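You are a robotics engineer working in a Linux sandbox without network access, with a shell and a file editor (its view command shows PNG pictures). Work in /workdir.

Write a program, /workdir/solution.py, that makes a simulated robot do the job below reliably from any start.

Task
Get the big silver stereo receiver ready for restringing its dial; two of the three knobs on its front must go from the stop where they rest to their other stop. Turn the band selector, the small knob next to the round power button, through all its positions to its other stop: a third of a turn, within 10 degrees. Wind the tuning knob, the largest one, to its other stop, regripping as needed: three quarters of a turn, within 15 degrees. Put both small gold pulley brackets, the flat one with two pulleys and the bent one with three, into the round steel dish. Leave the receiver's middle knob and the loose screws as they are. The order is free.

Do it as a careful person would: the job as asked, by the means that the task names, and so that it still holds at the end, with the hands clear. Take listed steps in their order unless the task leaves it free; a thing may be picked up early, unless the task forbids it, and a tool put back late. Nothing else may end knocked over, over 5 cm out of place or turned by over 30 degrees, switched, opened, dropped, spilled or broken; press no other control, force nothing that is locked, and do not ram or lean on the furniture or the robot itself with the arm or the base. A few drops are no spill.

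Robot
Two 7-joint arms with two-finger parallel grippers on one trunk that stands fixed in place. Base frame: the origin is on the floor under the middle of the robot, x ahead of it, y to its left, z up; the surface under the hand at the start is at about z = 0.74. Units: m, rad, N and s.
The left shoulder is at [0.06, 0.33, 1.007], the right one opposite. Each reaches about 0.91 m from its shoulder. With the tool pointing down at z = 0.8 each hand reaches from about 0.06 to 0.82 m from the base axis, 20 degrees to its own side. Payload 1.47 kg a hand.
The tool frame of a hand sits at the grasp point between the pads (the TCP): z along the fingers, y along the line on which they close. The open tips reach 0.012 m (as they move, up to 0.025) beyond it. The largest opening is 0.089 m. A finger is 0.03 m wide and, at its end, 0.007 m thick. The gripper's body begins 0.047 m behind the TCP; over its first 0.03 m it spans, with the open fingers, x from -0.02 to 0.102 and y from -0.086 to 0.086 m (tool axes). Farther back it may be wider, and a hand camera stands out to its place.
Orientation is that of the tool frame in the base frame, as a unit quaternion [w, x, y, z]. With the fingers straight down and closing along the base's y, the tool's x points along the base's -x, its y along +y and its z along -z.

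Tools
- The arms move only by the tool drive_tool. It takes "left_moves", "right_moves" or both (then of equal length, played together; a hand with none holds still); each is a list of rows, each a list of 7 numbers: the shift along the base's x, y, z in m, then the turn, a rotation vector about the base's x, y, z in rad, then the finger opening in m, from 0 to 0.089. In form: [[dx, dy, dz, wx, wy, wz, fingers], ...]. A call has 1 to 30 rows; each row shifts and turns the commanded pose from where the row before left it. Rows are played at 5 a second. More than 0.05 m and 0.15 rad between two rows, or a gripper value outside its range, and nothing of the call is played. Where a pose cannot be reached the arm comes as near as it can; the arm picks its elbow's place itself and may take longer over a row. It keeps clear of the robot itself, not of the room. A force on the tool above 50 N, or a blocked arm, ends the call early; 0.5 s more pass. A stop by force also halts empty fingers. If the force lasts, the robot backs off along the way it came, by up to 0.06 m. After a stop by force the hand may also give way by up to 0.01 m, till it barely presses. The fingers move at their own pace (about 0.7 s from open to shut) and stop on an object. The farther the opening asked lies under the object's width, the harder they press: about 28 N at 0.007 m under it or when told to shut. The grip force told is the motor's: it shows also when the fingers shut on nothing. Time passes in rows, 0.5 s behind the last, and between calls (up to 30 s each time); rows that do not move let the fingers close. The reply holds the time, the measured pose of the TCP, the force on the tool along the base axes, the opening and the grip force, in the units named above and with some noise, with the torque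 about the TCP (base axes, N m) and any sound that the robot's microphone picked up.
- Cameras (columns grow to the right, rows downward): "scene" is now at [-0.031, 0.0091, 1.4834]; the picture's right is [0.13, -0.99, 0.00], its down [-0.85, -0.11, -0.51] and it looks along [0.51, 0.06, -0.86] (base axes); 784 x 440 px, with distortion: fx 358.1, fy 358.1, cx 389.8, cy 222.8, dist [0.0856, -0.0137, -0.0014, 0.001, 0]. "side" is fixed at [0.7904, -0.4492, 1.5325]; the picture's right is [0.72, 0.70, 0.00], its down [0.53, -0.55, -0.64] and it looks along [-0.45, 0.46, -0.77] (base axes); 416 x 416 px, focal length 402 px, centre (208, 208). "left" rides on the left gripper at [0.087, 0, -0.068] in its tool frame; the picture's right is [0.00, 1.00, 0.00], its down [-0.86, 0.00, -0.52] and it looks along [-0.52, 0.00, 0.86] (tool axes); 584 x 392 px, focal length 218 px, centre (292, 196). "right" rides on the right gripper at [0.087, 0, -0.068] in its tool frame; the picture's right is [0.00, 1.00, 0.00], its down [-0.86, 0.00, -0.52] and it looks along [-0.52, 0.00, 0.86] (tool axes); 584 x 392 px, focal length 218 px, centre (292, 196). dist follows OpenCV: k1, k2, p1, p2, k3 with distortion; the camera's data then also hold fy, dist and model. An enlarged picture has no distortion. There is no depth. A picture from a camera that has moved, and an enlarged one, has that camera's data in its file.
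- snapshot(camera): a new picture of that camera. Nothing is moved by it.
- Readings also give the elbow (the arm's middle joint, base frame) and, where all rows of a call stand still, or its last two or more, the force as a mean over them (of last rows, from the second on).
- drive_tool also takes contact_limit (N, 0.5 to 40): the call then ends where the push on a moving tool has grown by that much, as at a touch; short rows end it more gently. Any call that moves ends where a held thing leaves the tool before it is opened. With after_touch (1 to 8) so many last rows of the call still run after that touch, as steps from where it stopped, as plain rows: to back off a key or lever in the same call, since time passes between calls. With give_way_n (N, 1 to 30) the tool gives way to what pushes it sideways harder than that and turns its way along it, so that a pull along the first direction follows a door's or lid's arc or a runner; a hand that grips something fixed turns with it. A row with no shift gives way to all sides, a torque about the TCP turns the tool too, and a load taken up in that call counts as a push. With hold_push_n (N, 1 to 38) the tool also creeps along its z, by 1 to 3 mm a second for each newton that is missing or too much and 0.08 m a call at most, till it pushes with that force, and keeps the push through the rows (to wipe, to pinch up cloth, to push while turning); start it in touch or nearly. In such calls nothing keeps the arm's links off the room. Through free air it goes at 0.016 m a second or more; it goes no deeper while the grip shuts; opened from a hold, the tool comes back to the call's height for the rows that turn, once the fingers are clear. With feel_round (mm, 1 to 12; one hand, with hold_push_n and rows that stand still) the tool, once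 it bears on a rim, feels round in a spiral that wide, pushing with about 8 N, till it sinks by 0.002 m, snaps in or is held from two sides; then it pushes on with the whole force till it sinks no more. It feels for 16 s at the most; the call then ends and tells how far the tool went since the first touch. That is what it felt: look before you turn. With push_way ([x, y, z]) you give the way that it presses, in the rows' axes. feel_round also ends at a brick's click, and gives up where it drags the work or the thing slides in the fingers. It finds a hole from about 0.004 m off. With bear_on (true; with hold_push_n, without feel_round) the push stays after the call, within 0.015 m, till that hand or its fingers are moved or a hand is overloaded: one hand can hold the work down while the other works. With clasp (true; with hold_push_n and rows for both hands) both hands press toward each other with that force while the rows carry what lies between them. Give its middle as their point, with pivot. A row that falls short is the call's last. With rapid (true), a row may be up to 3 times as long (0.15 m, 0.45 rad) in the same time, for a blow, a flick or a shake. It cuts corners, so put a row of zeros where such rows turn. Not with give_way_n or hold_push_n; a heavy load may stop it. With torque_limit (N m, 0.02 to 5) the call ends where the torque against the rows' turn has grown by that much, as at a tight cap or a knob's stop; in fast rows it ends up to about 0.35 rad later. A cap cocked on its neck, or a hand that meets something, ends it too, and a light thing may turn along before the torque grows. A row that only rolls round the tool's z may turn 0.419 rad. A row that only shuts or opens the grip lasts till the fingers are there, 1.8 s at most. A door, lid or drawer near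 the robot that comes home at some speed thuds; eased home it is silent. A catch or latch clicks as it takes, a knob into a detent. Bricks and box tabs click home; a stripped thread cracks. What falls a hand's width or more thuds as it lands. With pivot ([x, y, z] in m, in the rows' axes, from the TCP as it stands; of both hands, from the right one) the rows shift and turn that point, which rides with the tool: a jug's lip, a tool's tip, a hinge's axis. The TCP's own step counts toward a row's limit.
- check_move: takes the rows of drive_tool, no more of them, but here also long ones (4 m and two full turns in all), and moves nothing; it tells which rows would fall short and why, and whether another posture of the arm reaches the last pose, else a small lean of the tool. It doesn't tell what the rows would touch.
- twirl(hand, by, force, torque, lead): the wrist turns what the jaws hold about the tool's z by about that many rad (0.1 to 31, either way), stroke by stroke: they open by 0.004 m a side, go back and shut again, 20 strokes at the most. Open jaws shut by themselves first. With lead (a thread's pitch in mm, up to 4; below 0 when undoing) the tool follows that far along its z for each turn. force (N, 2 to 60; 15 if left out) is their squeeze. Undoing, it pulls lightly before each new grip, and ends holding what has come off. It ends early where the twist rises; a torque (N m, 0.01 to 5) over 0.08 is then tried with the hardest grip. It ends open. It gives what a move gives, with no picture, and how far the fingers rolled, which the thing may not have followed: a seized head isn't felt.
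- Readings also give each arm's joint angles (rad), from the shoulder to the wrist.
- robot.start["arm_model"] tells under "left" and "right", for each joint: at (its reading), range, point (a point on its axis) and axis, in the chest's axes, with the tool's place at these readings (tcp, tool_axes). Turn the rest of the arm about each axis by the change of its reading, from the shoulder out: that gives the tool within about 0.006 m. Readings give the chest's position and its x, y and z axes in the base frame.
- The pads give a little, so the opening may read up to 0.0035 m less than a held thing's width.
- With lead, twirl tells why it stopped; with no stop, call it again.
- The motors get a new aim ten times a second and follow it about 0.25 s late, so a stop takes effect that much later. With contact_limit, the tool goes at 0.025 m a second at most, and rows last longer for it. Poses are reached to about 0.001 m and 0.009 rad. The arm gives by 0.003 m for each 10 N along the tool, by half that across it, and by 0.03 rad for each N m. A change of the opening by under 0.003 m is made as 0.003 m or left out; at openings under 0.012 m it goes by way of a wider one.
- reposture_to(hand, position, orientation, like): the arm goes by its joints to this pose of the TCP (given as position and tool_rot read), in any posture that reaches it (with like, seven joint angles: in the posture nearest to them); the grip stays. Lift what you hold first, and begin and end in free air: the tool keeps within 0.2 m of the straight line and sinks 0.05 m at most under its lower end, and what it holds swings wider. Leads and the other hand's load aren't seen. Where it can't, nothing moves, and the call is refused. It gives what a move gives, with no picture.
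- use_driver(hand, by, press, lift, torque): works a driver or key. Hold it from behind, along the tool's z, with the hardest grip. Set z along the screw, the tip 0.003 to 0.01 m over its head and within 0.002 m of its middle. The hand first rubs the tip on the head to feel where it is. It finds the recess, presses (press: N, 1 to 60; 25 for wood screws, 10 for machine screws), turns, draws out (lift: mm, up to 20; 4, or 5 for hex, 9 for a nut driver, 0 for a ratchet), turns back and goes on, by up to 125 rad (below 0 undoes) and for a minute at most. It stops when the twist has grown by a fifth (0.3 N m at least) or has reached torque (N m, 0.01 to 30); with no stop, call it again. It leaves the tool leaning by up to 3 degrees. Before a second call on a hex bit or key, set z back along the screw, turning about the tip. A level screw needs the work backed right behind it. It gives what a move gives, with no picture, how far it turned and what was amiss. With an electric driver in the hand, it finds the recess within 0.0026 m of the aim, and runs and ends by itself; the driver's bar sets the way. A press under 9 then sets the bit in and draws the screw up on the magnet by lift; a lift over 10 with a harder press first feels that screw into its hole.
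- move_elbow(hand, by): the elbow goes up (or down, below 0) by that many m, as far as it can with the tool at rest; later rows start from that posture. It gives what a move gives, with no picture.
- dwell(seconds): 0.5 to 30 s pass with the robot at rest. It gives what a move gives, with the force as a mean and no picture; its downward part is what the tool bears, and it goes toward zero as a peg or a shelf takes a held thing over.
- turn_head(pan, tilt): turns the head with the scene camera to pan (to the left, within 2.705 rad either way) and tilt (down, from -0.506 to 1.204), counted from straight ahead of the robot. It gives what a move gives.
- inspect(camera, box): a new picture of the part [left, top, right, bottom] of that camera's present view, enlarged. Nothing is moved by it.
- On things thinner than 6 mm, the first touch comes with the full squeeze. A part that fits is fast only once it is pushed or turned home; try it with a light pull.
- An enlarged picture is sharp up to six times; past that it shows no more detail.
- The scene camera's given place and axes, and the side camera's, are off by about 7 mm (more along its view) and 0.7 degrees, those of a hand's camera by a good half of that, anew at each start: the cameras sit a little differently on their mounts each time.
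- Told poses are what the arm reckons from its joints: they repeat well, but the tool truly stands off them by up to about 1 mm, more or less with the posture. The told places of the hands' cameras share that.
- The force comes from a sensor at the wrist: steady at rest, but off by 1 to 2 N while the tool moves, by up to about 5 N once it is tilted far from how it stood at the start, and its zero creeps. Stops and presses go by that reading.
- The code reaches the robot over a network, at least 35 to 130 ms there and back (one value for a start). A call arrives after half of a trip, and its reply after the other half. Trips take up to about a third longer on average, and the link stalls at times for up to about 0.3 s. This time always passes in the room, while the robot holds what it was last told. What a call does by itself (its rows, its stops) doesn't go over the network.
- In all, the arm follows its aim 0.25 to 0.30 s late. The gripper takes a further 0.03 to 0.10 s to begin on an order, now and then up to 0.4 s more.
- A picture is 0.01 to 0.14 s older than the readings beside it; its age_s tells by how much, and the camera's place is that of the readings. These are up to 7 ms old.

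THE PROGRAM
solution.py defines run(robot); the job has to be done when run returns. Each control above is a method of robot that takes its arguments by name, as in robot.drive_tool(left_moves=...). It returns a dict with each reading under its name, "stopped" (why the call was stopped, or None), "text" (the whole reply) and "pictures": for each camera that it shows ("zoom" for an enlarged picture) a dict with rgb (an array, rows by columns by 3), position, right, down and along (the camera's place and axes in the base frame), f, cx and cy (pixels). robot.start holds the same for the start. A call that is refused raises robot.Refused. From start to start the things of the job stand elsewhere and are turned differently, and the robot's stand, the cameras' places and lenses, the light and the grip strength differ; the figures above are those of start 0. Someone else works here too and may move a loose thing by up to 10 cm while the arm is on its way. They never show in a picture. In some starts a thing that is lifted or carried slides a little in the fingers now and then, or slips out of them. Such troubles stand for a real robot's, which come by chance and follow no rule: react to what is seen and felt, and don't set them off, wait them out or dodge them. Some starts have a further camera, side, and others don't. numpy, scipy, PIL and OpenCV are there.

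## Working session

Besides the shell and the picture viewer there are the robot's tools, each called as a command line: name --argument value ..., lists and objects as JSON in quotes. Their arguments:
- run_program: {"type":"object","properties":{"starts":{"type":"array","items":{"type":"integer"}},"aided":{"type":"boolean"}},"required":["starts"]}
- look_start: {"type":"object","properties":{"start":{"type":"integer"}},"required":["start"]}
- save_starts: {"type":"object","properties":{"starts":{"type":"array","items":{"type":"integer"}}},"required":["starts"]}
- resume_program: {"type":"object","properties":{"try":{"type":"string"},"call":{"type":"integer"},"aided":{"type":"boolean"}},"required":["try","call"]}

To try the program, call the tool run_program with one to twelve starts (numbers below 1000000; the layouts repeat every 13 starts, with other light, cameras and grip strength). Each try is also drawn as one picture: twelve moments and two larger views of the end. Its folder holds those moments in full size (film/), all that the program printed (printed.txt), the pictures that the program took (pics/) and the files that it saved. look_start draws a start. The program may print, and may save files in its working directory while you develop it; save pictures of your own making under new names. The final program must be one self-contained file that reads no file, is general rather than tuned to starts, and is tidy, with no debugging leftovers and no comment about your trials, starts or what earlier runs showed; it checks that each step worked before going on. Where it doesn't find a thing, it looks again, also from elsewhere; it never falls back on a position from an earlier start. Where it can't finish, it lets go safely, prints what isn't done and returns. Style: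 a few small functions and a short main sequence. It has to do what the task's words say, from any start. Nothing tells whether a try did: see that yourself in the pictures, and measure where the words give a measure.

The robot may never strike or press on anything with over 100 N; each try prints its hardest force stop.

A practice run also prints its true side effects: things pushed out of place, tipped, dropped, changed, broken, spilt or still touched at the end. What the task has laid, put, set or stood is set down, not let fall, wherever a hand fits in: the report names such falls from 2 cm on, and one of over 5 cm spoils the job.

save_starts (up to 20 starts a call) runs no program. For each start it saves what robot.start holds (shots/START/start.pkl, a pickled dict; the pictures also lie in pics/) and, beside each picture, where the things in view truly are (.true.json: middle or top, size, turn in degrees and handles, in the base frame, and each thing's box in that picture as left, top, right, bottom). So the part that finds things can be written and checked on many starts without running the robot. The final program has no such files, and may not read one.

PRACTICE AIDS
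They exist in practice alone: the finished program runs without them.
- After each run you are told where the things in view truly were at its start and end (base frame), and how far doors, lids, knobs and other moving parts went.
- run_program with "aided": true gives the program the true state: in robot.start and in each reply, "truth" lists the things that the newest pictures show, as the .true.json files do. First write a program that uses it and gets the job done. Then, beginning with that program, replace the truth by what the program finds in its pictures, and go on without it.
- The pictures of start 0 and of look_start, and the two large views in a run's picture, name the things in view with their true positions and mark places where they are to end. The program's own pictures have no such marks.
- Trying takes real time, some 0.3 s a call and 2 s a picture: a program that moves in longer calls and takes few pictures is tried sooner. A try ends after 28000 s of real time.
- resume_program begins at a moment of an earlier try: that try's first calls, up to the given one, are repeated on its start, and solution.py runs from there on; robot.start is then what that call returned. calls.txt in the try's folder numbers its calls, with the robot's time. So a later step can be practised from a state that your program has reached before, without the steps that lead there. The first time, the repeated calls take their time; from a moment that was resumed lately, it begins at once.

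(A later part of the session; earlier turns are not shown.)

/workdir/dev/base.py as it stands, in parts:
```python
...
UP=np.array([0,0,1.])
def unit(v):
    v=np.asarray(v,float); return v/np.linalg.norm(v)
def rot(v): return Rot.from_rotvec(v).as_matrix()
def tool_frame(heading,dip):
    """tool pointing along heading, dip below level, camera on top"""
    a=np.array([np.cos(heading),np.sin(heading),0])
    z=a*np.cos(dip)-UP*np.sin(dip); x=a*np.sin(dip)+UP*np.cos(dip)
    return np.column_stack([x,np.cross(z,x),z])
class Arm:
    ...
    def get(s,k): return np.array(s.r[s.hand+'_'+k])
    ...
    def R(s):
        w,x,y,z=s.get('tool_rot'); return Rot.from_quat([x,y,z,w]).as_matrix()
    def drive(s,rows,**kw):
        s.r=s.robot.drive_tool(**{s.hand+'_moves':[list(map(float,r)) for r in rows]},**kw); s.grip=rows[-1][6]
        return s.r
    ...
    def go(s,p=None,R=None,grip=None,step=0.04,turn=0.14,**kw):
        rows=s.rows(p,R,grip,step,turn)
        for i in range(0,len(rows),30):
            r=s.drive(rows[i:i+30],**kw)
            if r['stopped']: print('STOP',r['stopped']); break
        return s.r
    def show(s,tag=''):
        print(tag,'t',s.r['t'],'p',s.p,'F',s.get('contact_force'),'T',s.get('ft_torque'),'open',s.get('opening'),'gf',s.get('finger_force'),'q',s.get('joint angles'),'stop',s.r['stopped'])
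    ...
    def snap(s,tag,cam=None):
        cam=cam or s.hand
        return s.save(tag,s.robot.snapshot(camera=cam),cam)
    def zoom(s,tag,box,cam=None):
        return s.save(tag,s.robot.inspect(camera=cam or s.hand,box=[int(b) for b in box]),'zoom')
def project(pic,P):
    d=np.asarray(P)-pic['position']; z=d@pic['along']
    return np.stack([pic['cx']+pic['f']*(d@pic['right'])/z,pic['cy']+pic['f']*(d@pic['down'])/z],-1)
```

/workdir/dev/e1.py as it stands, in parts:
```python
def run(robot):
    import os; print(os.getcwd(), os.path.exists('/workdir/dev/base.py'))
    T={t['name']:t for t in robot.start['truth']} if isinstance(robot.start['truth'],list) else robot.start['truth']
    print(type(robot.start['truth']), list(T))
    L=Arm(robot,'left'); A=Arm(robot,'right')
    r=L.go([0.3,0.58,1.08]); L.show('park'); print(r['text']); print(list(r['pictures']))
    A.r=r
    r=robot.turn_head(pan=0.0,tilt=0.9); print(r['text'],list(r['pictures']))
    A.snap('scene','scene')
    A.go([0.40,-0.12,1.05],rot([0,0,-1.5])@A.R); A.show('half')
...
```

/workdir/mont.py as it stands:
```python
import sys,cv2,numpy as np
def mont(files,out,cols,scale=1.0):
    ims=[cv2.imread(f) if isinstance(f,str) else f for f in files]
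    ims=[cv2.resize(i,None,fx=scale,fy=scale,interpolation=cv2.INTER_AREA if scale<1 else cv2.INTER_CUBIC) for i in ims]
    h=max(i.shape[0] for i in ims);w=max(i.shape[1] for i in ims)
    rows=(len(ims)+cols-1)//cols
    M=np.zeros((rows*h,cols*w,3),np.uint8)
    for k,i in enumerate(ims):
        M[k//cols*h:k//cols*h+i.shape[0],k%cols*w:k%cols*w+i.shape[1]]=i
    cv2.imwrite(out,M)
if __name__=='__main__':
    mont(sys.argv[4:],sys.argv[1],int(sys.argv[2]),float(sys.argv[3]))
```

View /workdir/v/a.png

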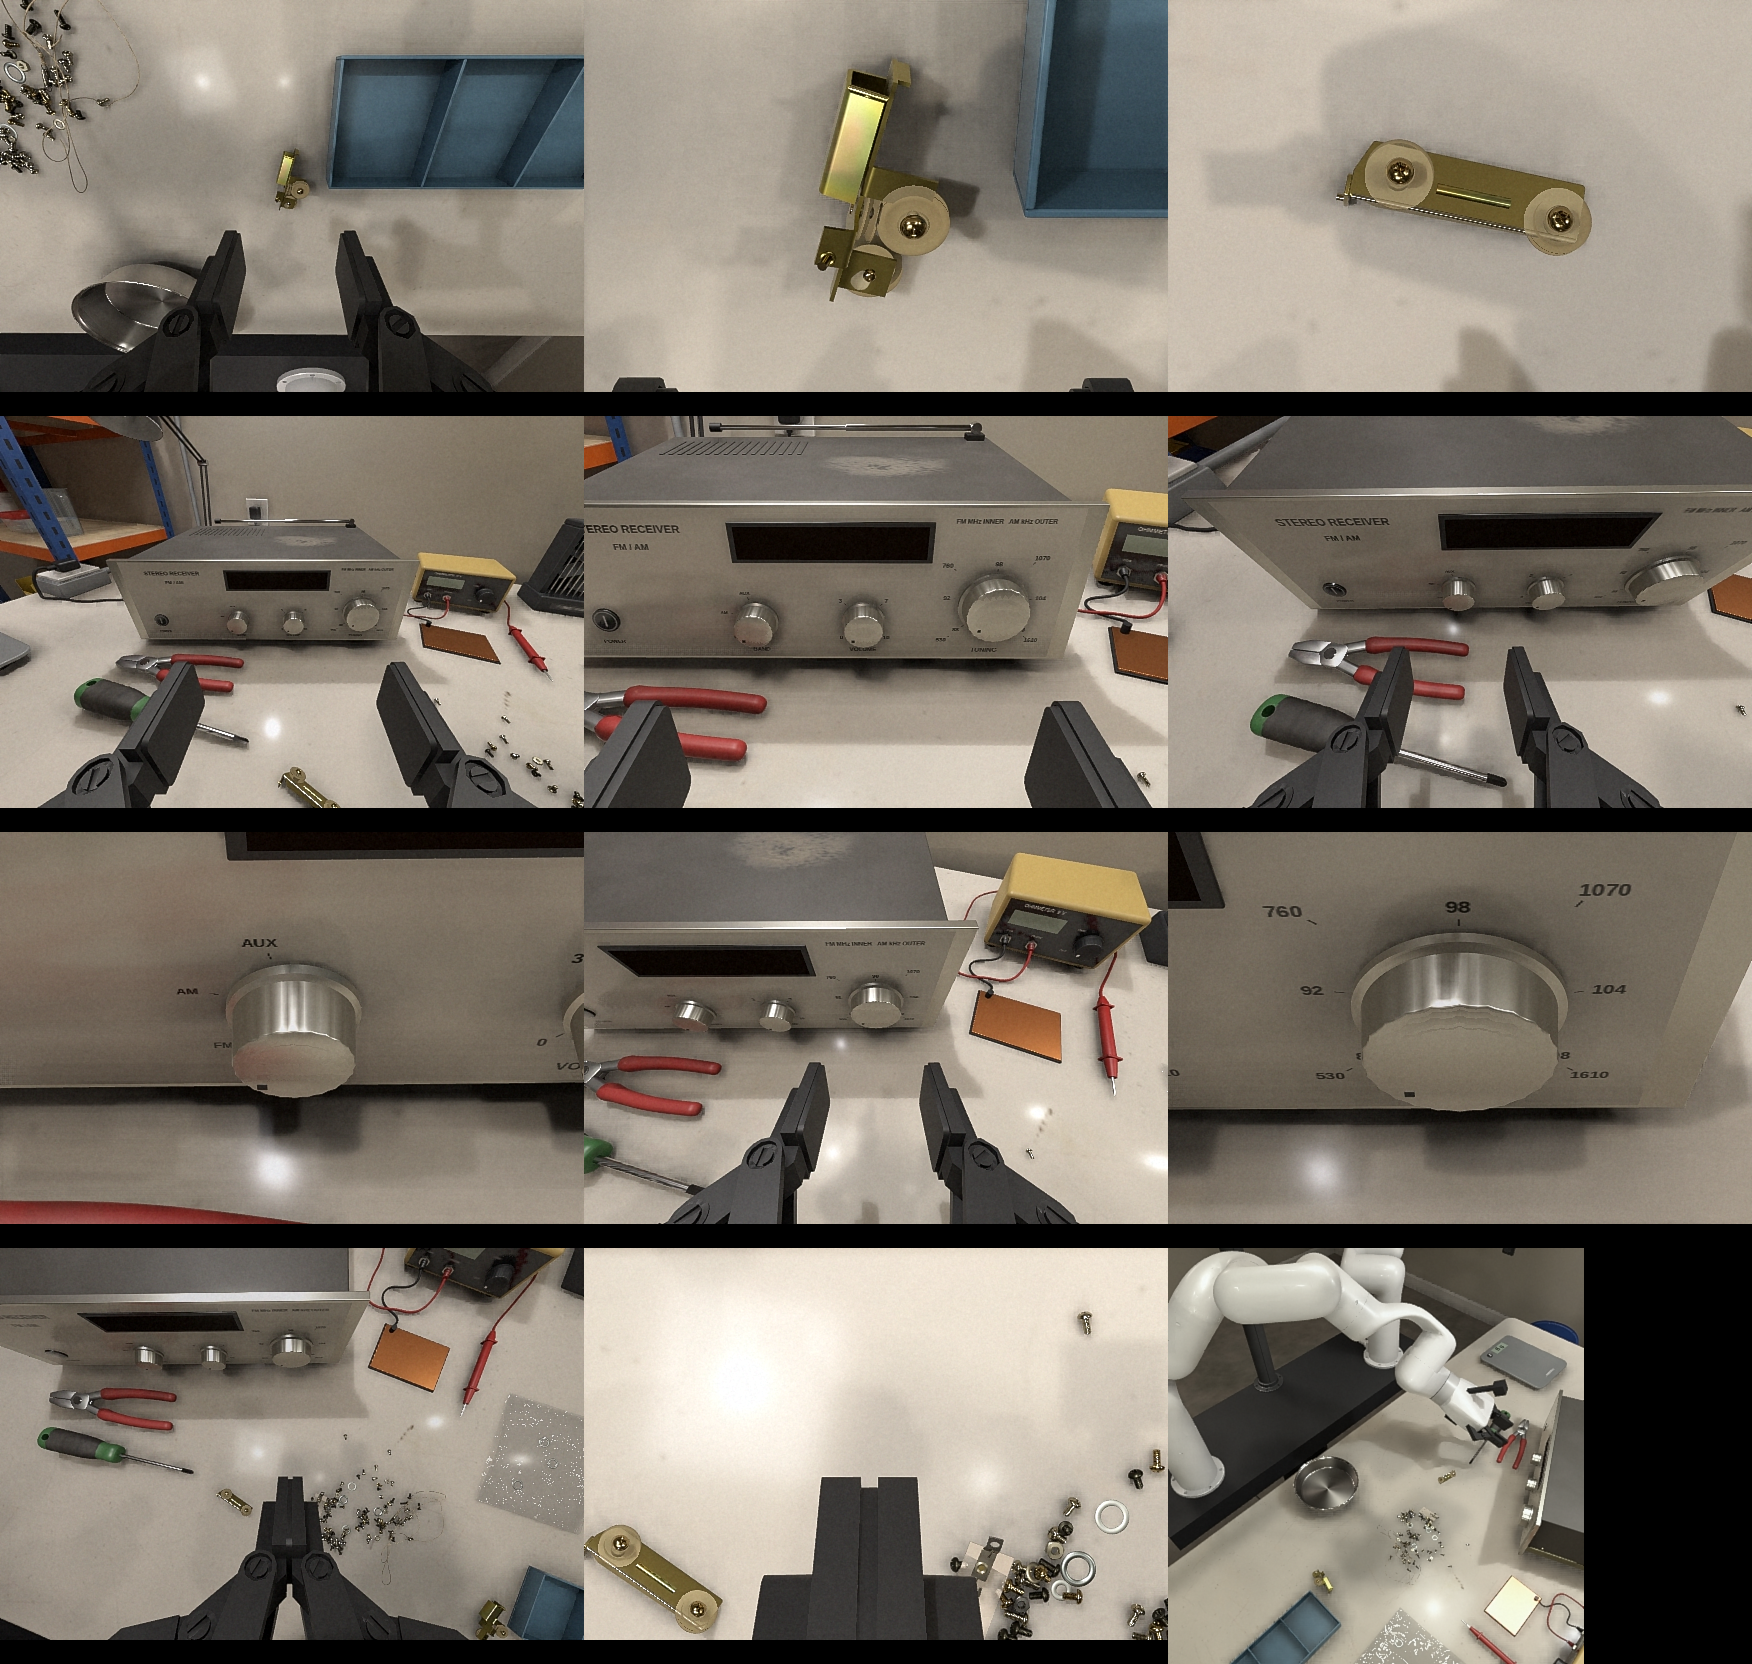

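```bash
cd /workdir; cat > dev/kin.py <<'E'
import sys; sys.path.insert(0,'/workdir/dev')
from base import *
st=pickle.load(open('/workdir/shots/0/start.pkl','rb'))
def fk(hand,q):
    m=st['arm_model'][hand]; R=np.eye(3); t=np.zeros(3); pts=[];ax=[]
    for i in range(7):
        p=np.array(m['point'][i]); a=unit(m['axis'][i])
        pts.append(R@p+t); ax.append(R@a)
        Ri=rot(a*(q[i]-m['at'][i])); t=t+R@(p-Ri@p); R=R@Ri
    off=np.array([0,0,1.007])
    return R@np.array(m['tcp'])+t+off, R@np.array(m['tool_axes']).T, np.array(pts)+off, np.array(ax)
def track(hand,q,p,R):
    q=np.array(q,float)
    for k in range(400):
        p0,R0,pts,ax=fk(hand,q)
        e=np.r_[p-p0,Rot.from_matrix(R@R0.T).as_rotvec()*0.2]
        if np.linalg.norm(e)<1e-4: break
        e*=min(1,0.01/np.linalg.norm(e))
        J=np.vstack([np.cross(ax,p0-pts).T,ax.T*0.2])
        q+=J.T@np.linalg.solve(J@J.T+1e-6*np.eye(6),e)
    return q,np.linalg.svd(J)[1][-1] if k else 0,pts
def under(heading,dip):
    return tool_frame(heading,dip)@np.diag([-1,-1,1.])
if __name__=='__main__':
    hd=0.384; a=np.array([np.cos(hd),np.sin(hd),0])
    for hand in('left','right'):
      for dip in (55,65):
        for c in ([0.638,0.296,0.79],[0.753,0.033,0.804]):
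            q=st['arm_model'][hand]['at']; R0=under(hd,np.radians(dip))
            q,_,_=track(hand,q,np.array(c),R0)
            for th in(-0.52,0.52):
                q2,s,pts=track(hand,q,np.array(c),rot(a*th)@R0)
                print(hand,dip,c,th,np.round(q2,2),round(s,3),'wrist z',pts[4][2].round(3))
E
python3 dev/kin.py
cat > dev/meas.py <<'E'
import sys; sys.path.insert(0,'/workdir/dev')
from base import *
D='/workdir/runs/002_start0/'
hd=np.radians(22); a=np.array([np.cos(hd),np.sin(hd),0]); r=np.array([a[1],-a[0],0])
O=np.array([0.646,0.249,0.79])
out=[]
for n in('08_frontz','09_band','12_tuning'):
    pic=pickle.load(open(D+n+'.pkl','rb'))
    s=np.arange(-0.16,0.25,0.0003); z=np.arange(0.105,-0.055,-0.0003)
    P=O+s[None,:,None]*r+z[:,None,None]*UP
    uv=project(pic,P).astype(np.float32)-0.5
    im=cv2.remap(pic['rgb'][...,::-1].copy(),uv[...,0],uv[...,1],cv2.INTER_CUBIC)
    for k in np.arange(-0.15,0.25,0.05):
        x=int((k+0.16)/0.0003); cv2.line(im,(x,0),(x,12),(0,0,255),1); cv2.putText(im,f'{k:.2f}',(x,24),0,0.4,(0,0,255))
    out.append(im)
cv2.imwrite('v/a.png',np.vstack(out))
E
python3 dev/meas.py
```

```text
left 55 [0.638, 0.296, 0.79] -0.52 [ 0.37  0.66 -0.55  2.25 -0.76 -0.69 -1.7 ] 0.048 wrist z 0.923
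left 55 [0.638, 0.296, 0.79] 0.52 [ 0.86  0.68 -0.68  1.99 -0.76  0.51 -1.93] 0.067 wrist z 0.988
left 55 [0.753, 0.033, 0.804] -0.52 [ 0.62  0.9  -0.29  1.6  -0.27 -0.1  -1.79] 0.055 wrist z 0.934
left 55 [0.753, 0.033, 0.804] 0.52 [ 0.98  1.26 -0.77  0.96 -0.01  1.11 -2.29] 0.047 wrist z 0.974
left 65 [0.638, 0.296, 0.79] -0.52 [-0.66  0.62  0.65  2.29 -0.1  -0.22 -2.75] 0.057 wrist z 0.944
left 65 [0.638, 0.296, 0.79] 0.52 [ 0.86  0.73 -0.7   1.89 -0.38  0.64 -2.26] 0.079 wrist z 0.995
left 65 [0.753, 0.033, 0.804] -0.52 [ 0.39  0.87  0.02  1.55  0.06  0.06 -2.3 ] 0.062 wrist z 0.951
left 65 [0.753, 0.033, 0.804] 0.52 [ 1.04  1.02 -0.66  1.36 -0.01  1.07 -2.35] 0.066 wrist z 0.988
right 55 [0.638, 0.296, 0.79] -0.52 [ 1.5   1.1  -0.75  1.42  0.01  0.61 -2.6 ] 0.074 wrist z 0.948
right 55 [0.638, 0.296, 0.79] 0.52 [ 0.76  1.3   0.13  0.83  0.21  0.25 -2.8 ] 0.048 wrist z 0.917
right 55 [0.753, 0.033, 0.804] -0.52 [ 1.03  1.18 -0.75  1.22  0.02  0.42 -2.86] 0.068 wrist z 0.953
right 55 [0.753, 0.033, 0.804] 0.52 [ 0.16  1.02  0.43  1.32  0.52  0.25 -3.55] 0.061 wrist z 0.96
right 65 [0.638, 0.296, 0.79] -0.52 [ 0.9   1.76 -0.58 -0.26  0.01  1.54 -2.61] 0.007 wrist z 0.979
right 65 [0.638, 0.296, 0.79] 0.52 [ 0.88  1.97  0.33 -0.52 -0.    1.08 -2.77] 0.1 wrist z 0.956
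right 65 [0.753, 0.033, 0.804] -0.52 [ 0.91  1.24 -0.65  0.91  0.    0.78 -2.89] 0.043 wrist z 0.981
right 65 [0.753, 0.033, 0.804] 0.52 [ 0.32  1.06  0.14  1.1   0.64  0.62 -3.5 ] 0.057 wrist z 0.985
```

View /workdir/v/a.png

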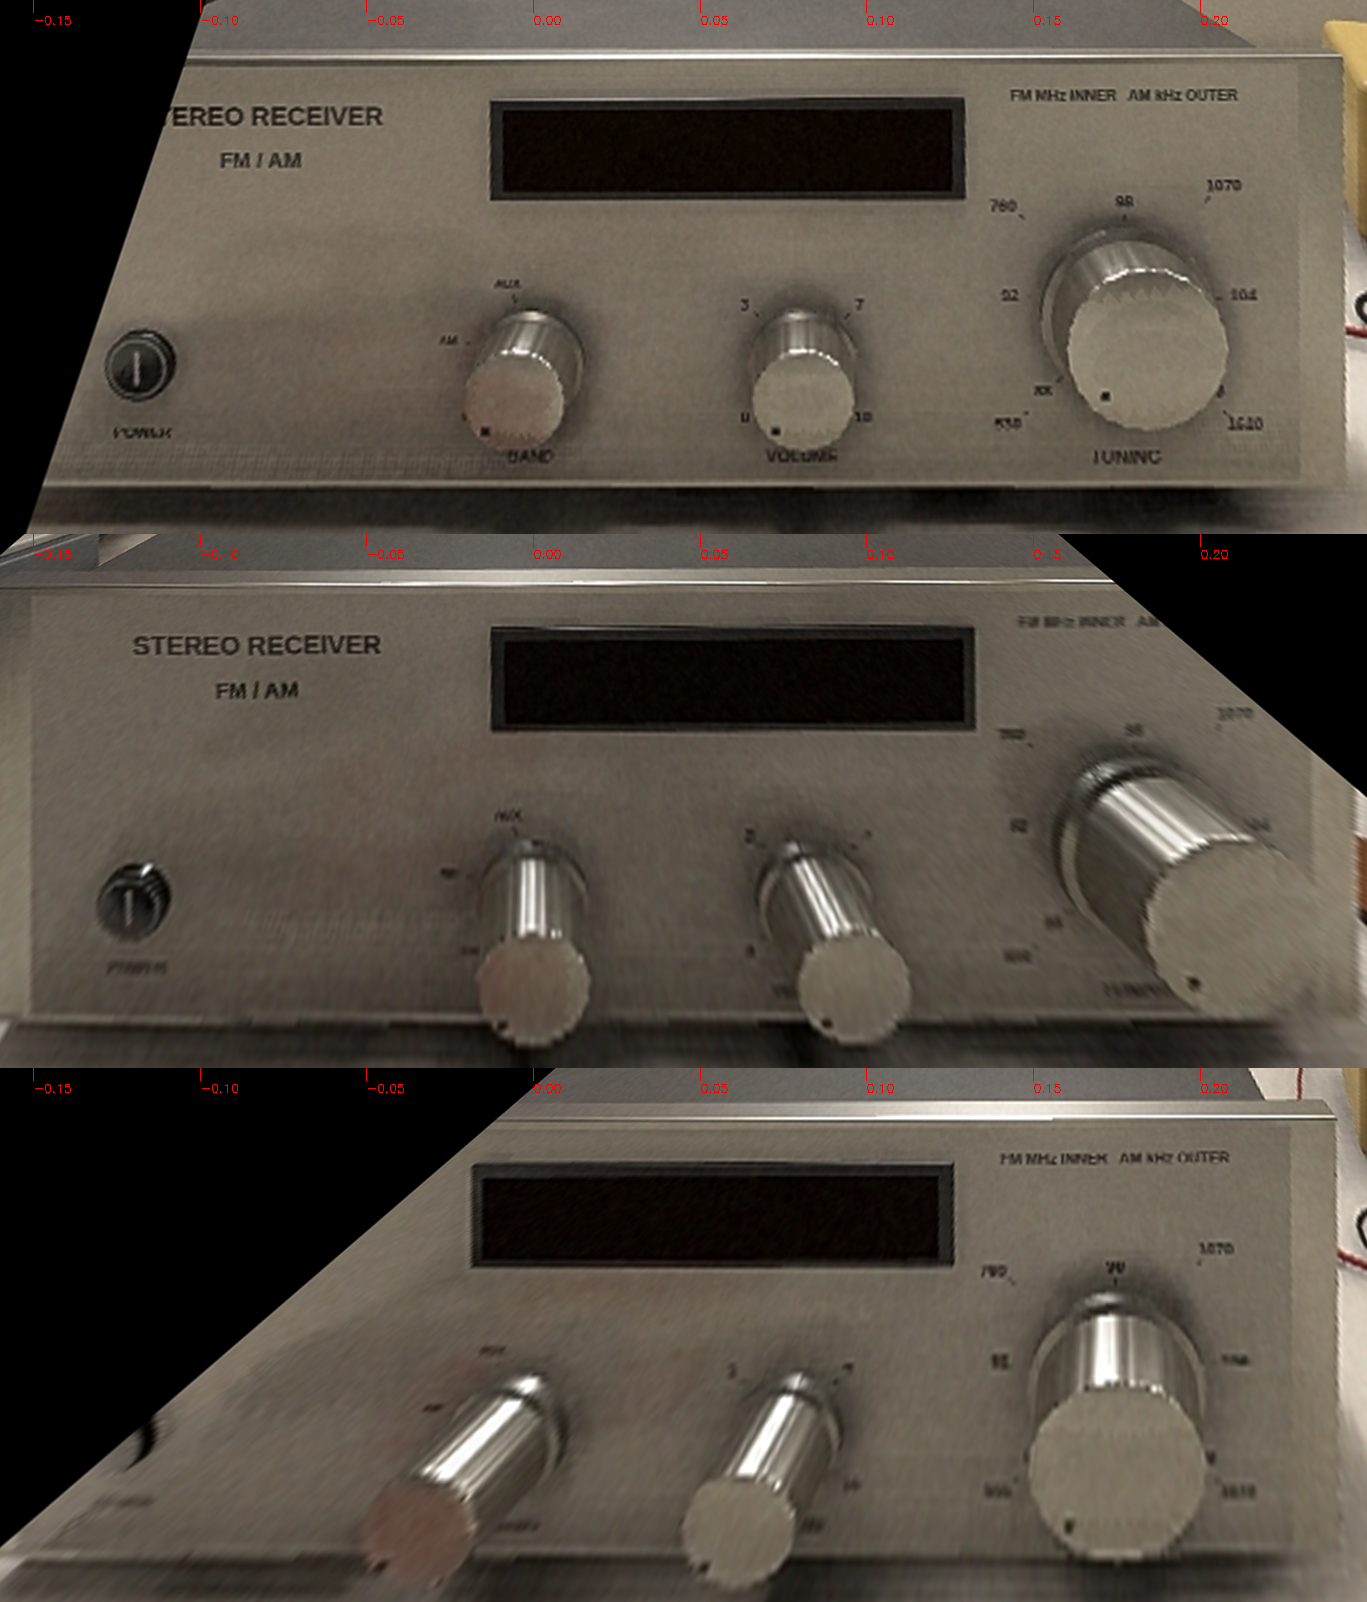

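```bash
cd /workdir; cat >> dev/base.py <<'E'
def under(heading,dip):
    return tool_frame(heading,dip)@np.diag([-1,-1,1.])
E
cat > dev/e2.py <<'E'
def run(robot):
    T={t['name']:t for t in robot.start['truth']}
    L=Arm(robot,'left'); A=Arm(robot,'right')
    A.go([0.35,-0.35,1.08]); L.r=A.r
    hd=np.radians(22); a=np.array([np.cos(hd),np.sin(hd),0])
    # finger reach
    L.go([0.36,0.2,0.80],under(0,np.pi/2))
    for g in(0.089,0.06,0.045,0.028,0.015):
        L.go([0.36,0.2,0.775],under(0,np.pi/2),g); L.drive([[0,0,0,0,0,0,g]])
        L.drive([[0,0,-0.001,0,0,0,g]]*30,contact_limit=2); L.show(f'touch {g}')
        L.go([0.36,0.2,0.78])
    L.go([0.42,0.2,0.9])
    R0=under(hd,np.radians(60))
    for name,D,rng in(('band',0.028,120),('tuning',0.044,270)):
        O=np.array(T[f'receiver {name} knob']['pivot'])
        corner=O-0.007*a-0.002*UP
        p0=corner-R0@[-0.015,0,0.024]
        def at(th,back=0): 
            Q=rot(a*th); return O+Q@(p0-O)-a*back,Q@R0
        L.go(at(0,0.05)[0]+[0,0,0.05],R0,D+0.014)
        L.go(*at(0,0.04)); L.show('pre'); 
        pic=L.snap(name+'pre'); u,v=project(pic,O-0.02*a); L.zoom(name+'prez',[u-75,v-50,u+75,v+50])
        L.go(*at(0),step=0.005,contact_limit=4); L.show('in')
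        pic=L.snap(name+'in'); u,v=project(pic,O-0.02*a); L.zoom(name+'inz',[u-75,v-50,u+75,v+50])
        L.snap('side','side')
        def turn(d,g,n,**kw):
            L.drive([[0,0,0,*(a*d/n),g]]*n,pivot=list(map(float,O-L.p)),**kw)
        def log(tag):
            L.drive([[0,0,0,0,0,0,L.grip]]*3)
            F=L.get('contact_force');Tq=L.get('ft_torque')
            th=Rot.from_matrix(L.R@R0.T).as_rotvec()@a
            print(tag,'th %.1f'%np.degrees(th),'Ftool',L.R.T@F,'Tax %.3f Ttcp %.3f'%(a@(Tq+np.cross(L.p-O,F)),a@Tq),'err',(L.p-at(th)[0])*1000,'open',L.get('opening'),L.get('finger_force'),[t['now'] for t in L.r.get('truth',[]) if name in t['name']],L.r['stopped'])
        for k in range(3 if name=='band' else 6):
            th=Rot.from_matrix(L.R@R0.T).as_rotvec()@a
            turn(-0.5-th,D+0.014,10); log('back'); L.show()
            if k==0: L.snap('side','side')
            L.drive([[0,0,0,0,0,0,D-0.008]]); log('grip')
            if k==0:
                for j in range(6):
                    turn(1/6,L.grip,3,torque_limit=0.3); s=L.r['stopped']; log(f'step {s}')
                    if s: print(L.r['text']); break
                L.snap('side','side'); L.show()
            else:
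                turn(1.0,L.grip,20,torque_limit=0.3); s=L.r['stopped']; 
                if s: print(L.r['text'][:300])
                log(f'turn {s}')
            L.drive([[0,0,0,0,0,0,D+0.014]]); log('open')
            pic=L.snap(name+'t'); print([t['now'] for t in pic['truth'] if name in t['name']]); u,v=project(pic,O-0.02*a); L.zoom(name+'tz',[u-75,v-50,u+75,v+50])
        th=Rot.from_matrix(L.R@R0.T).as_rotvec()@a
        turn(-th,D+0.014,6)
        L.go(*at(0,0.04)); L.go(at(0,0.05)[0]+[0,0,0.05])
E
cat dev/base.py dev/e2.py > solution.py
```

```text
(no output)
```

run_program --starts '[0]' --aided true

```text
start 0: the program ran to its end; ended at 207 s after 159 calls; force stops 0; side effects: none; picture: runs/003_start0/film.png
truly, at the start (base frame, m): receiver band knob middle [0.638, 0.246, 0.79], turned to 0.0 degrees (shut 0.0, open 120.0); receiver tuning knob middle [0.703, 0.083, 0.804], turned to 0.0 degrees (shut 0.0, open 270.0); three pulley bracket middle [0.483, -0.294, 0.753], turned 1.0 degrees; steel parts dish middle [0.323, -0.138, 0.761], turned -7.0 degrees; two pulley bracket middle [0.501, 0.091, 0.746], turned -163.0 degrees; cross screwdriver middle [0.505, 0.26, 0.755], turned -82.0 degrees; receiver power button middle [0.602, 0.355, 0.79], slid to -0.0 (shut 0.0, open 0.002); pliers middle [0.572, 0.303, 0.748], turned 105.0 degrees; snapped dial cord middle [0.547, -0.146, 0.751]; receiver volume knob middle [0.668, 0.171, 0.79], turned to 0.0 degrees (shut 0.0, open 270.0); dial pointer carriage middle [0.538, -0.021, 0.747], turned -86.0 degrees; dial cord pulley middle [0.48, -0.303, 0.756], turned to -0.0 degrees (shut 0.0, open 360.0)
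truly, at the end (base frame, m): receiver band knob middle [0.638, 0.246, 0.79], turned to 120.0 degrees (shut 0.0, open 120.0); receiver tuning knob middle [0.703, 0.083, 0.804], turned to 269.2 degrees (shut 0.0, open 270.0); three pulley bracket middle [0.483, -0.294, 0.753], turned 1.0 degrees; steel parts dish middle [0.323, -0.138, 0.761], turned -7.0 degrees; two pulley bracket middle [0.501, 0.091, 0.746], turned -163.0 degrees; receiver volume knob middle [0.668, 0.171, 0.79], turned to 0.0 degrees (shut 0.0, open 270.0); 6 mm pan head screw middle [0.645, -0.022, 0.742], turned 125.0 degrees; dial pointer carriage middle [0.538, -0.021, 0.747], turned -86.0 degrees; copper contact plate middle [0.785, -0.065, 0.747], turned -90.0 degrees; snapped dial cord middle [0.547, -0.146, 0.751]; stereo receiver middle [0.781, 0.26, 0.812], turned -68.0 degrees; black meter lead middle [0.857, -0.017, 0.747]; pliers middle [0.572, 0.303, 0.748], turned 105.0 degrees; cross screwdriver middle [0.505, 0.26, 0.755], turned -82.0 degrees; red test probe middle [0.795, -0.16, 0.747], turned 0.0 degrees; receiver power button middle [0.602, 0.355, 0.79], slid to -0.0 (shut 0.0, open 0.002)
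truly, parts that move: receiver band knob turns from 0 (shut) to 120 (open) degrees: 0 at the start, 0 to 120 on the way, 120 at the end; receiver tuning knob turns from 0 (shut) to 270 (open) degrees: 0 at the start, 0 to 270 on the way, 269.2 at the end; receiver power button slides from 0 (shut) to 2 (open) mm: -0 at the start, -0 to -0 on the way, -0 at the end; receiver volume knob turns from 0 (shut) to 270 (open) degrees: 0 at the start, 0 to 0 on the way, 0 at the end; dial cord pulley turns from 0 (shut) to 360 (open) degrees: -0 at the start, -0 to -0 on the way, -0 at the end; parts scale tare button slides from 0 (shut) to 2 (open) mm: -0 at the start, -0 to -0 on the way, -0 at the end; receiver rod aerial turns from 0 (shut) to 90 (open) degrees: -0 at the start, -0 to -0 on the way, -0 at the end; ohmmeter knob turns from 0 (shut) to 90 (open) degrees: 0 at the start, 0 to 0 on the way, 0 at the end
2 err [ 0.5903 -2.0389 -2.5993] open 0.0456 25.0 [173.6] None
turn None th 28.6 Ftool [-0.4852 -0.3815 -4.9668] Tax -0.024 Ttcp -0.028 err [-2.062   1.4909 -3.2085] open 0.0452 24.0 [230.2] None
open th 28.7 Ftool [0.1236 0.0661 0.1017] Tax -0.021 Ttcp -0.021 err [-2.0688  1.5076 -3.1987] open 0.058 0.1 [230.3] None
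[230.3]
back th -28.4 Ftool [ 0.2231  0.0229 -0.5382] Tax -0.002 Ttcp -0.002 err [ 0.2696 -1.1876 -5.0294] open 0.058 0.2 [230.3] None
 t 179.7 p [0.6796 0.0788 0.8089] F [-0.5  0.   0.3] T [ 0.01 -0.03  0.01] open 0.058 gf 0.2 q [ 0.49   0.677 -0.278  1.82  -1.239 -0.159 -0.993] stop None
grip th -28.6 Ftool [ 0.2013 -3.0603  1.0217] Tax -0.014 Ttcp -0.035 err [ 0.8846 -2.4249 -3.7076] open 0.0456 24.9 [230.8] None
t: 186.7
left_position: [0.6801, 0.0737, 0.8072]
left_tool_rot: [0.219, -0.138, 0.943, 0.209]
left_contact_force: [1.1, -2.8, 0.1]
left_ft_torque: [0.02, -0.11, -0.01]
left_opening: 0.044
left_finger_force: 26.7
left_joint angles: [0.436, 0.86, 0.19, 1.339, -0.885, 1.084, -1.806]
left_elbow: [0.2869
turn stopped in row 18 (left hand): the torque grew by the amount asked; the commanded pose is now the measured one th 19.5 Ftool [-0.139  -2.1206 -1.0313] Tax -0.026 Ttcp -0.034 err [-2.6499  2.1758 -7.4376] open 0.044 26.2 [269.4] None
open th 19.1 Ftool [ 0.1437  0.0149 -0.1978] Tax -0.008 Ttcp -0.007 err [-2.6212  2.2049 -7.4643] open 0.0576 0.1 [269.3] None
[269.3]
back th -28.7 Ftool [ 0.1435  0.1154 -0.4196] Tax -0.021 Ttcp -0.021 err [-0.3066 -3.9466 -6.7948] open 0.0576 0.0 [269.3] None
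 t 194.6 p [0.679  0.0761 0.8071] F [-0.4  0.1  0.2] T [-0.01 -0.03  0.  ] open 0.0576 gf 0.0 q [ 0.447  0.684 -0.227  1.778 -1.412 -0.138 -0.84 ] stop None
grip th -28.3 Ftool [-0.0982 -3.0056  1.5286] Tax -0.023 Ttcp -0.035 err [-0.3372 -4.5708 -6.3392] open 0.044 27.1 [270.0] None
t: 199.5
left_position: [0.6783, 0.0741, 0.8048]
left_tool_rot: [0.276, -0.217, 0.931, -0.1]
left_contact_force: [-1.2, -1.9, 0.0]
left_ft_torque: [-0.02, -0.05, -0.13]
left_opening: 0.042
left_finger_force: 22.7
left_joint angles: [0.236, 0.651, 0.129, 1.803, -1.096, 0.213, -1.339]
left_elbow: [0.2
turn stopped in row 5 (left hand): the torque grew by the amount asked; the commanded pose is now the measured one th -17.8 Ftool [ 0.9655 -0.0012 -0.6692] Tax -0.034 Ttcp -0.034 err [-1.7457 -4.1173 -9.9435] open 0.042 22.7 [269.2] None
open th -17.9 Ftool [ 0.2551  0.2277 -0.2304] Tax -0.028 Ttcp -0.028 err [-1.737  -4.1389 -9.936 ] open 0.0576 0.0 [269.2] None
[269.2]
```

```bash
cd /workdir; grep -E '^(touch|pre|in |back|grip|step|turn|open|STOP| t )' runs/003_start0/printed.txt | sed 's/stopped in row/sr/; s/(left hand): the torque grew by the amount asked; the commanded pose is now the measured one//' | cut -c1-230 | head -75
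```

```text
touch 0.089 t 12.0 p [0.3598 0.1997 0.7526] F [ 0.  -0.1  0.2] T [ 0.01 -0.02  0.  ] open 0.0888 gf 0.1 q [ 0.698  0.045 -0.279  2.765  0.038  0.332 -2.766] stop sr 25 (left hand): the force on the tool changed by as much as was a
touch 0.06 t 18.3 p [0.3603 0.1999 0.7617] F [0.1 0.  0.6] T [-0.01 -0.02  0.01] open 0.06 gf 0.0 q [ 0.691  0.009 -0.281  2.761 -0.01   0.374 -2.719] stop sr 15 (left hand): the force on the tool changed by as much as was asked; 
touch 0.045 t 23.9 p [0.3603 0.1997 0.7638] F [0.1 0.  0.4] T [-0.01 -0.02  0.  ] open 0.0448 gf 0.1 q [ 0.689 -0.002 -0.281  2.765  0.     0.377 -2.731] stop sr 13 (left hand): the force on the tool changed by as much as was aske
touch 0.028 t 30.1 p [0.3598 0.2002 0.7657] F [-0.3 -0.1  0.5] T [ 0.02 -0.04 -0.01] open 0.028 gf 0.0 q [ 0.688 -0.007 -0.281  2.759  0.007  0.393 -2.747] stop sr 12 (left hand): the force on the tool changed by as much as was as
touch 0.015 t 36.0 p [0.36   0.1998 0.7654] F [-0.1 -0.1  0. ] T [ 0.02 -0.01 -0.01] open 0.0148 gf 0.1 q [ 0.684 -0.009 -0.276  2.765 -0.005  0.384 -2.726] stop sr 11 (left hand): the force on the tool changed by as much as was a
pre t 41.0 p [0.5794 0.2216 0.8013] F [-0.2 -0.2  0.1] T [ 0.02 -0.01  0.  ] open 0.042 gf 0.1 q [ 0.581  0.346 -0.384  2.274 -1.014  0.206 -1.552] stop None
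in t 43.6 p [0.6167 0.2373 0.8011] F [-0.1 -0.3  0.2] T [0.02 0.   0.01] open 0.042 gf 0.0 q [ 0.473  0.419 -0.319  2.171 -0.901  0.206 -1.693] stop None
back th -28.9 Ftool [-0.0866 -0.0965 -0.1522] Tax 0.022 Ttcp 0.021 err [-0.1988  0.2341 -0.3834] open 0.042 0.0 [0.0] None
 t 47.9 p [0.6141 0.2423 0.7995] F [0.  0.  0.2] T [0.01 0.03 0.  ] open 0.042 gf 0.0 q [ 0.408  0.538 -0.487  2.302 -0.855 -0.539 -1.614] stop None
grip th -28.9 Ftool [-0.2668 -2.3045 -0.0911] Tax -0.001 Ttcp -0.026 err [ 0.0066 -0.2793 -0.1754] open 0.0292 25.4 [0.1] None
step None th -19.4 Ftool [ 0.0029 -0.241  -0.148 ] Tax 0.008 Ttcp 0.006 err [-0.2322  0.1018 -0.1414] open 0.0292 25.2 [9.6] None
step None th -9.9 Ftool [ 0.2439  0.0009 -0.0227] Tax -0.011 Ttcp -0.011 err [ 0.0855  0.0906 -0.2176] open 0.0292 25.0 [19.2] None
step None th -0.5 Ftool [ 0.2433 -0.0158 -0.0239] Tax -0.007 Ttcp -0.007 err [-0.2056  0.3009 -0.2843] open 0.0292 25.3 [28.7] None
step None th 9.3 Ftool [ 0.0992  0.3275 -0.23  ] Tax -0.015 Ttcp -0.011 err [-0.6219  0.3739 -0.5364] open 0.0292 24.6 [38.4] None
step None th 18.9 Ftool [ 2.5472 -0.1886 -1.0469] Tax 0.023 Ttcp 0.021 err [-0.8086  0.5736 -0.1759] open 0.0292 25.0 [48.1] None
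step None th 28.7 Ftool [ 2.9983  0.8224 -1.4779] Tax 0.032 Ttcp 0.041 err [-0.9669  0.7029 -0.3015] open 0.0292 24.7 [57.9] None
 t 65.2 p [0.6174 0.2327 0.7996] F [-3.4 -0.5  0.2] T [0.04 0.01 0.15] open 0.0292 gf 24.7 q [ 0.607  0.567 -0.255  1.906 -0.843  0.808 -1.855] stop None
open th 28.3 Ftool [ 0.0232 -0.0348 -0.2971] Tax 0.010 Ttcp 0.009 err [-0.1431 -0.056   0.7641] open 0.042 0.0 [60.4] None
back th -28.7 Ftool [ 0.0435  0.0993 -0.2196] Tax -0.023 Ttcp -0.022 err [-0.207   1.0543 -0.1953] open 0.042 0.1 [60.4] None
 t 71.7 p [0.6141 0.2431 0.7997] F [-0.2  0.1  0.1] T [-0.02 -0.01 -0.01] open 0.042 gf 0.1 q [ 0.447  0.55  -0.532  2.299 -0.869 -0.553 -1.59 ] stop None
grip th -28.8 Ftool [-0.0864 -3.128  -0.4672] Tax 0.017 Ttcp -0.019 err [ 0.0984 -0.0591  0.1126] open 0.0292 25.6 [60.1] None
turn None th 28.8 Ftool [-0.1513 -0.4566 -0.5989] Tax 0.028 Ttcp 0.022 err [-1.0783  0.6312 -0.1847] open 0.0292 25.4 [117.8] None
open th 28.8 Ftool [-0.0226  0.0151 -0.3732] Tax 0.004 Ttcp 0.004 err [-1.0783  0.6312 -0.1847] open 0.042 0.1 [120.0] None
back th -28.7 Ftool [ 0.1107 -0.1104 -0.256 ] Tax 0.024 Ttcp 0.022 err [ 0.3928  0.5549 -1.3956] open 0.042 0.1 [120.0] None
 t 86.4 p [0.6147 0.2426 0.7985] F [-0.2 -0.1  0.2] T [0.02 0.01 0.01] open 0.042 gf 0.1 q [ 0.527  0.586 -0.63   2.279 -0.922 -0.593 -1.499] stop None
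grip th -28.9 Ftool [-0.0352 -3.0803 -0.3876] Tax 0.022 Ttcp -0.009 err [ 0.9068 -0.3798 -0.7751] open 0.0292 25.0 [119.9] None
turn sr 6  th -18.7 Ftool [ 0.3708 -1.2327 -0.8264] Tax 0.057 Ttcp 0.046 err [ 0.1146 -0.8666 -2.3904] open 0.0288 23.2 [116.9] None
open th -18.7 Ftool [ 0.1498 -0.1676 -0.2636] Tax 0.026 Ttcp 0.024 err [ 0.1146 -0.8666 -2.3904] open 0.0416 0.0 [120.0] None
pre t 101.2 p [0.6449 0.0594 0.8155] F [ 0.1 -0.4  0.3] T [0.05 0.02 0.01] open 0.0576 gf 0.1 q [ 0.529  0.602 -0.021  1.772 -0.792  0.562 -1.611] stop None
in t 103.7 p [0.6812 0.0766 0.8147] F [-0.4 -0.3  0.1] T [ 0.03 -0.05  0.  ] open 0.0576 gf 0.0 q [ 0.461  0.674  0.     1.655 -0.74   0.583 -1.712] stop None
back th -28.6 Ftool [-0.0489 -0.2915 -0.0513] Tax 0.042 Ttcp 0.039 err [-0.1147  0.3735 -1.1066] open 0.0576 0.1 [0.0] None
 t 107.9 p [0.6792 0.0804 0.8128] F [ 0.1 -0.2  0.2] T [0.03 0.03 0.01] open 0.0576 gf 0.1 q [ 0.517  0.654 -0.279  1.906 -0.885 -0.178 -1.333] stop None
grip th -28.9 Ftool [-0.1769 -3.419  -0.8826] Tax 0.017 Ttcp -0.019 err [ 0.1053 -0.9762 -0.2772] open 0.046 27.5 [0.1] None
step None th -19.3 Ftool [-0.5648 -4.1107 -1.5599] Tax -0.007 Ttcp -0.050 err [ 0.1568 -0.5711 -0.3516] open 0.046 28.5 [9.7] None
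step None th -9.6 Ftool [-1.0695 -4.1782 -2.0829] Tax 0.007 Ttcp -0.037 err [-0.3374 -0.3528 -0.6281] open 0.046 27.7 [19.4] None
step None th -0.1 Ftool [-0.2274 -2.6945 -3.6657] Tax -0.005 Ttcp -0.034 err [-0.4285 -0.0424 -0.6846] open 0.046 28.3 [28.8] None
step None th 9.4 Ftool [-0.4641 -2.2352 -3.6727] Tax 0.011 Ttcp -0.013 err [-0.5284 -0.0101 -0.5336] open 0.046 27.4 [38.4] None
step None th 19.1 Ftool [-0.8515 -2.0503 -4.1147] Tax 0.014 Ttcp -0.009 err [-1.0232  0.2098 -0.5625] open 0.046 27.8 [48.1] None
step None th 28.5 Ftool [-1.1634 -1.6508 -4.1691] Tax -0.004 Ttcp -0.024 err [-1.155   0.4734 -0.3188] open 0.046 28.1 [57.4] None
 t 125.3 p [0.6822 0.0705 0.8136] F [ 0.3 -3.6  2.9] T [ 0.01 -0.09 -0.05] open 0.046 gf 28.1 q [ 0.606  0.969  0.002  1.134 -0.749  1.241 -1.962] stop None
open th 28.5 Ftool [ 0.1245  0.1949 -0.0807] Tax -0.028 Ttcp -0.026 err [-1.155   0.4734 -0.2188] open 0.0576 0.1 [57.7] None
back th -28.5 Ftool [ 0.1536 -0.0638 -0.1798] Tax 0.019 Ttcp 0.019 err [-0.2213  0.7898 -1.7162] open 0.0576 0.0 [57.7] None
 t 132.2 p [0.6791 0.0808 0.8122] F [-0.2 -0.1  0.1] T [0.02 0.   0.  ] open 0.0576 gf 0.0 q [ 0.504  0.658 -0.276  1.89  -0.965 -0.176 -1.267] stop None
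grip th -28.7 Ftool [-0.0583 -3.0798 -0.3888] Tax 0.005 Ttcp -0.026 err [ 0.291  -0.9408 -0.6982] open 0.046 28.1 [57.9] None
turn None th 28.6 Ftool [-0.3496 -0.0116 -5.4715] Tax -0.009 Ttcp -0.011 err [-1.562   0.5909 -1.0085] open 0.046 28.0 [115.4] None
open th 28.6 Ftool [-0.1522  0.3066 -0.1134] Tax -0.036 Ttcp -0.033 err [-1.562   0.5909 -1.0085] open 0.0576 0.1 [115.7] None
back th -28.6 Ftool [-0.169   0.0524 -0.3297] Tax -0.011 Ttcp -0.011 err [-0.1177  0.4808 -2.5109] open 0.0576 0.0 [115.7] None
 t 147.3 p [0.6792 0.0805 0.8114] F [-0.1  0.2  0.3] T [-0.02  0.02 -0.03] open 0.0576 gf 0.0 q [ 0.496  0.663 -0.274  1.869 -1.049 -0.169 -1.182] stop None
grip th -28.7 Ftool [ 0.0121 -3.1601 -0.3787] Tax -0.007 Ttcp -0.037 err [ 0.2907 -1.3399 -1.1987] open 0.046 27.9 [115.9] None
turn None th 28.5 Ftool [ 0.5723  1.4172 -4.5699] Tax -0.013 Ttcp -0.002 err [-1.8593  0.8841 -1.3125] open 0.0456 27.1 [173.2] None
open th 28.5 Ftool [ 0.4024  0.2099 -0.2324] Tax -0.028 Ttcp -0.026 err [-1.8593  0.8841 -1.3125] open 0.0584 0.0 [173.2] None
back th -28.5 Ftool [ 0.3395  0.0498 -0.2286] Tax -0.019 Ttcp -0.019 err [ 0.275   0.1989 -4.3215] open 0.0584 0.1 [173.2] None
 t 164.1 p [0.6796 0.0802 0.8096] F [-0.4 -0.1  0. ] T [ 0.   -0.05  0.01] open 0.0584 gf 0.1 q [ 0.515  0.675 -0.304  1.845 -1.147 -0.178 -1.075] stop None
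grip th -28.7 Ftool [ 0.2997 -3.119   0.4814] Tax -0.007 Ttcp -0.032 err [ 0.5903 -2.0389 -2.5993] open 0.0456 25.0 [173.6] None
turn None th 28.6 Ftool [-0.4852 -0.3815 -4.9668] Tax -0.024 Ttcp -0.028 err [-2.062   1.4909 -3.2085] open 0.0452 24.0 [230.2] None
open th 28.7 Ftool [0.1236 0.0661 0.1017] Tax -0.021 Ttcp -0.021 err [-2.0688  1.5076 -3.1987] open 0.058 0.1 [230.3] None
back th -28.4 Ftool [ 0.2231  0.0229 -0.5382] Tax -0.002 Ttcp -0.002 err [ 0.2696 -1.1876 -5.0294] open 0.058 0.2 [230.3] None
 t 179.7 p [0.6796 0.0788 0.8089] F [-0.5  0.   0.3] T [ 0.01 -0.03  0.01] open 0.058 gf 0.2 q [ 0.49   0.677 -0.278  1.82  -1.239 -0.159 -0.993] stop None
grip th -28.6 Ftool [ 0.2013 -3.0603  1.0217] Tax -0.014 Ttcp -0.035 err [ 0.8846 -2.4249 -3.7076] open 0.0456 24.9 [230.8] None
turn sr 18  th 19.5 Ftool [-0.139  -2.1206 -1.0313] Tax -0.026 Ttcp -0.034 err [-2.6499  2.1758 -7.4376] open 0.044 26.2 [269.4] None
open th 19.1 Ftool [ 0.1437  0.0149 -0.1978] Tax -0.008 Ttcp -0.007 err [-2.6212  2.2049 -7.4643] open 0.0576 0.1 [269.3] None
back th -28.7 Ftool [ 0.1435  0.1154 -0.4196] Tax -0.021 Ttcp -0.021 err [-0.3066 -3.9466 -6.7948] open 0.0576 0.0 [269.3] None
 t 194.6 p [0.679  0.0761 0.8071] F [-0.4  0.1  0.2] T [-0.01 -0.03  0.  ] open 0.0576 gf 0.0 q [ 0.447  0.684 -0.227  1.778 -1.412 -0.138 -0.84 ] stop None
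grip th -28.3 Ftool [-0.0982 -3.0056  1.5286] Tax -0.023 Ttcp -0.035 err [-0.3372 -4.5708 -6.3392] open 0.044 27.1 [270.0] None
turn sr 5  th -17.8 Ftool [ 0.9655 -0.0012 -0.6692] Tax -0.034 Ttcp -0.034 err [-1.7457 -4.1173 -9.9435] open 0.042 22.7 [269.2] None
open th -17.9 Ftool [ 0.2551  0.2277 -0.2304] Tax -0.028 Ttcp -0.028 err [-1.737  -4.1389 -9.936 ] open 0.0576 0.0 [269.2] None
```

```bash
cd /workdir; cat > pk.py <<'E'
import sys,pickle,cv2,glob
from mont import mont
ims=[]
for f in sys.argv[4:]:
    p=pickle.load(open(f,'rb')); im=p['rgb'][...,::-1].copy()
    cv2.putText(im,f.split('/')[-2][-9:]+' '+f.split('/')[-1][:-4],(4,14),0,0.5,(0,0,255),1); ims.append(im)
mont(ims,sys.argv[1],int(sys.argv[2]),float(sys.argv[3]))
E
D=runs/003_start0; ls $D | tr '\n' ' '; python3 pk.py v/a.png 3 1 $D/0[1-9]*.pkl $D/1[3679]*.pkl
```

```text
01_bandpre.pkl 02_bandprez.pkl 03_bandin.pkl 04_bandinz.pkl 05_side.pkl 06_side.pkl 07_side.pkl 08_bandt.pkl 09_bandtz.pkl 10_bandt.pkl 11_bandtz.pkl 12_bandt.pkl 13_bandtz.pkl 14_tuningpre.pkl 15_tuningprez.pkl 16_tuningin.pkl 17_tuninginz.pkl 18_side.pkl 19_side.pkl 20_side.pkl 21_tuningt.pkl 22_tuningtz.pkl 23_tuningt.pkl 24_tuningtz.pkl 25_tuningt.pkl 26_tuningtz.pkl 27_tuningt.pkl 28_tuningtz.pkl 29_tuningt.pkl 30_tuningtz.pkl 31_tuningt.pkl 32_tuningtz.pkl calls.txt film film.png pics printed.txt solution.py 
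```

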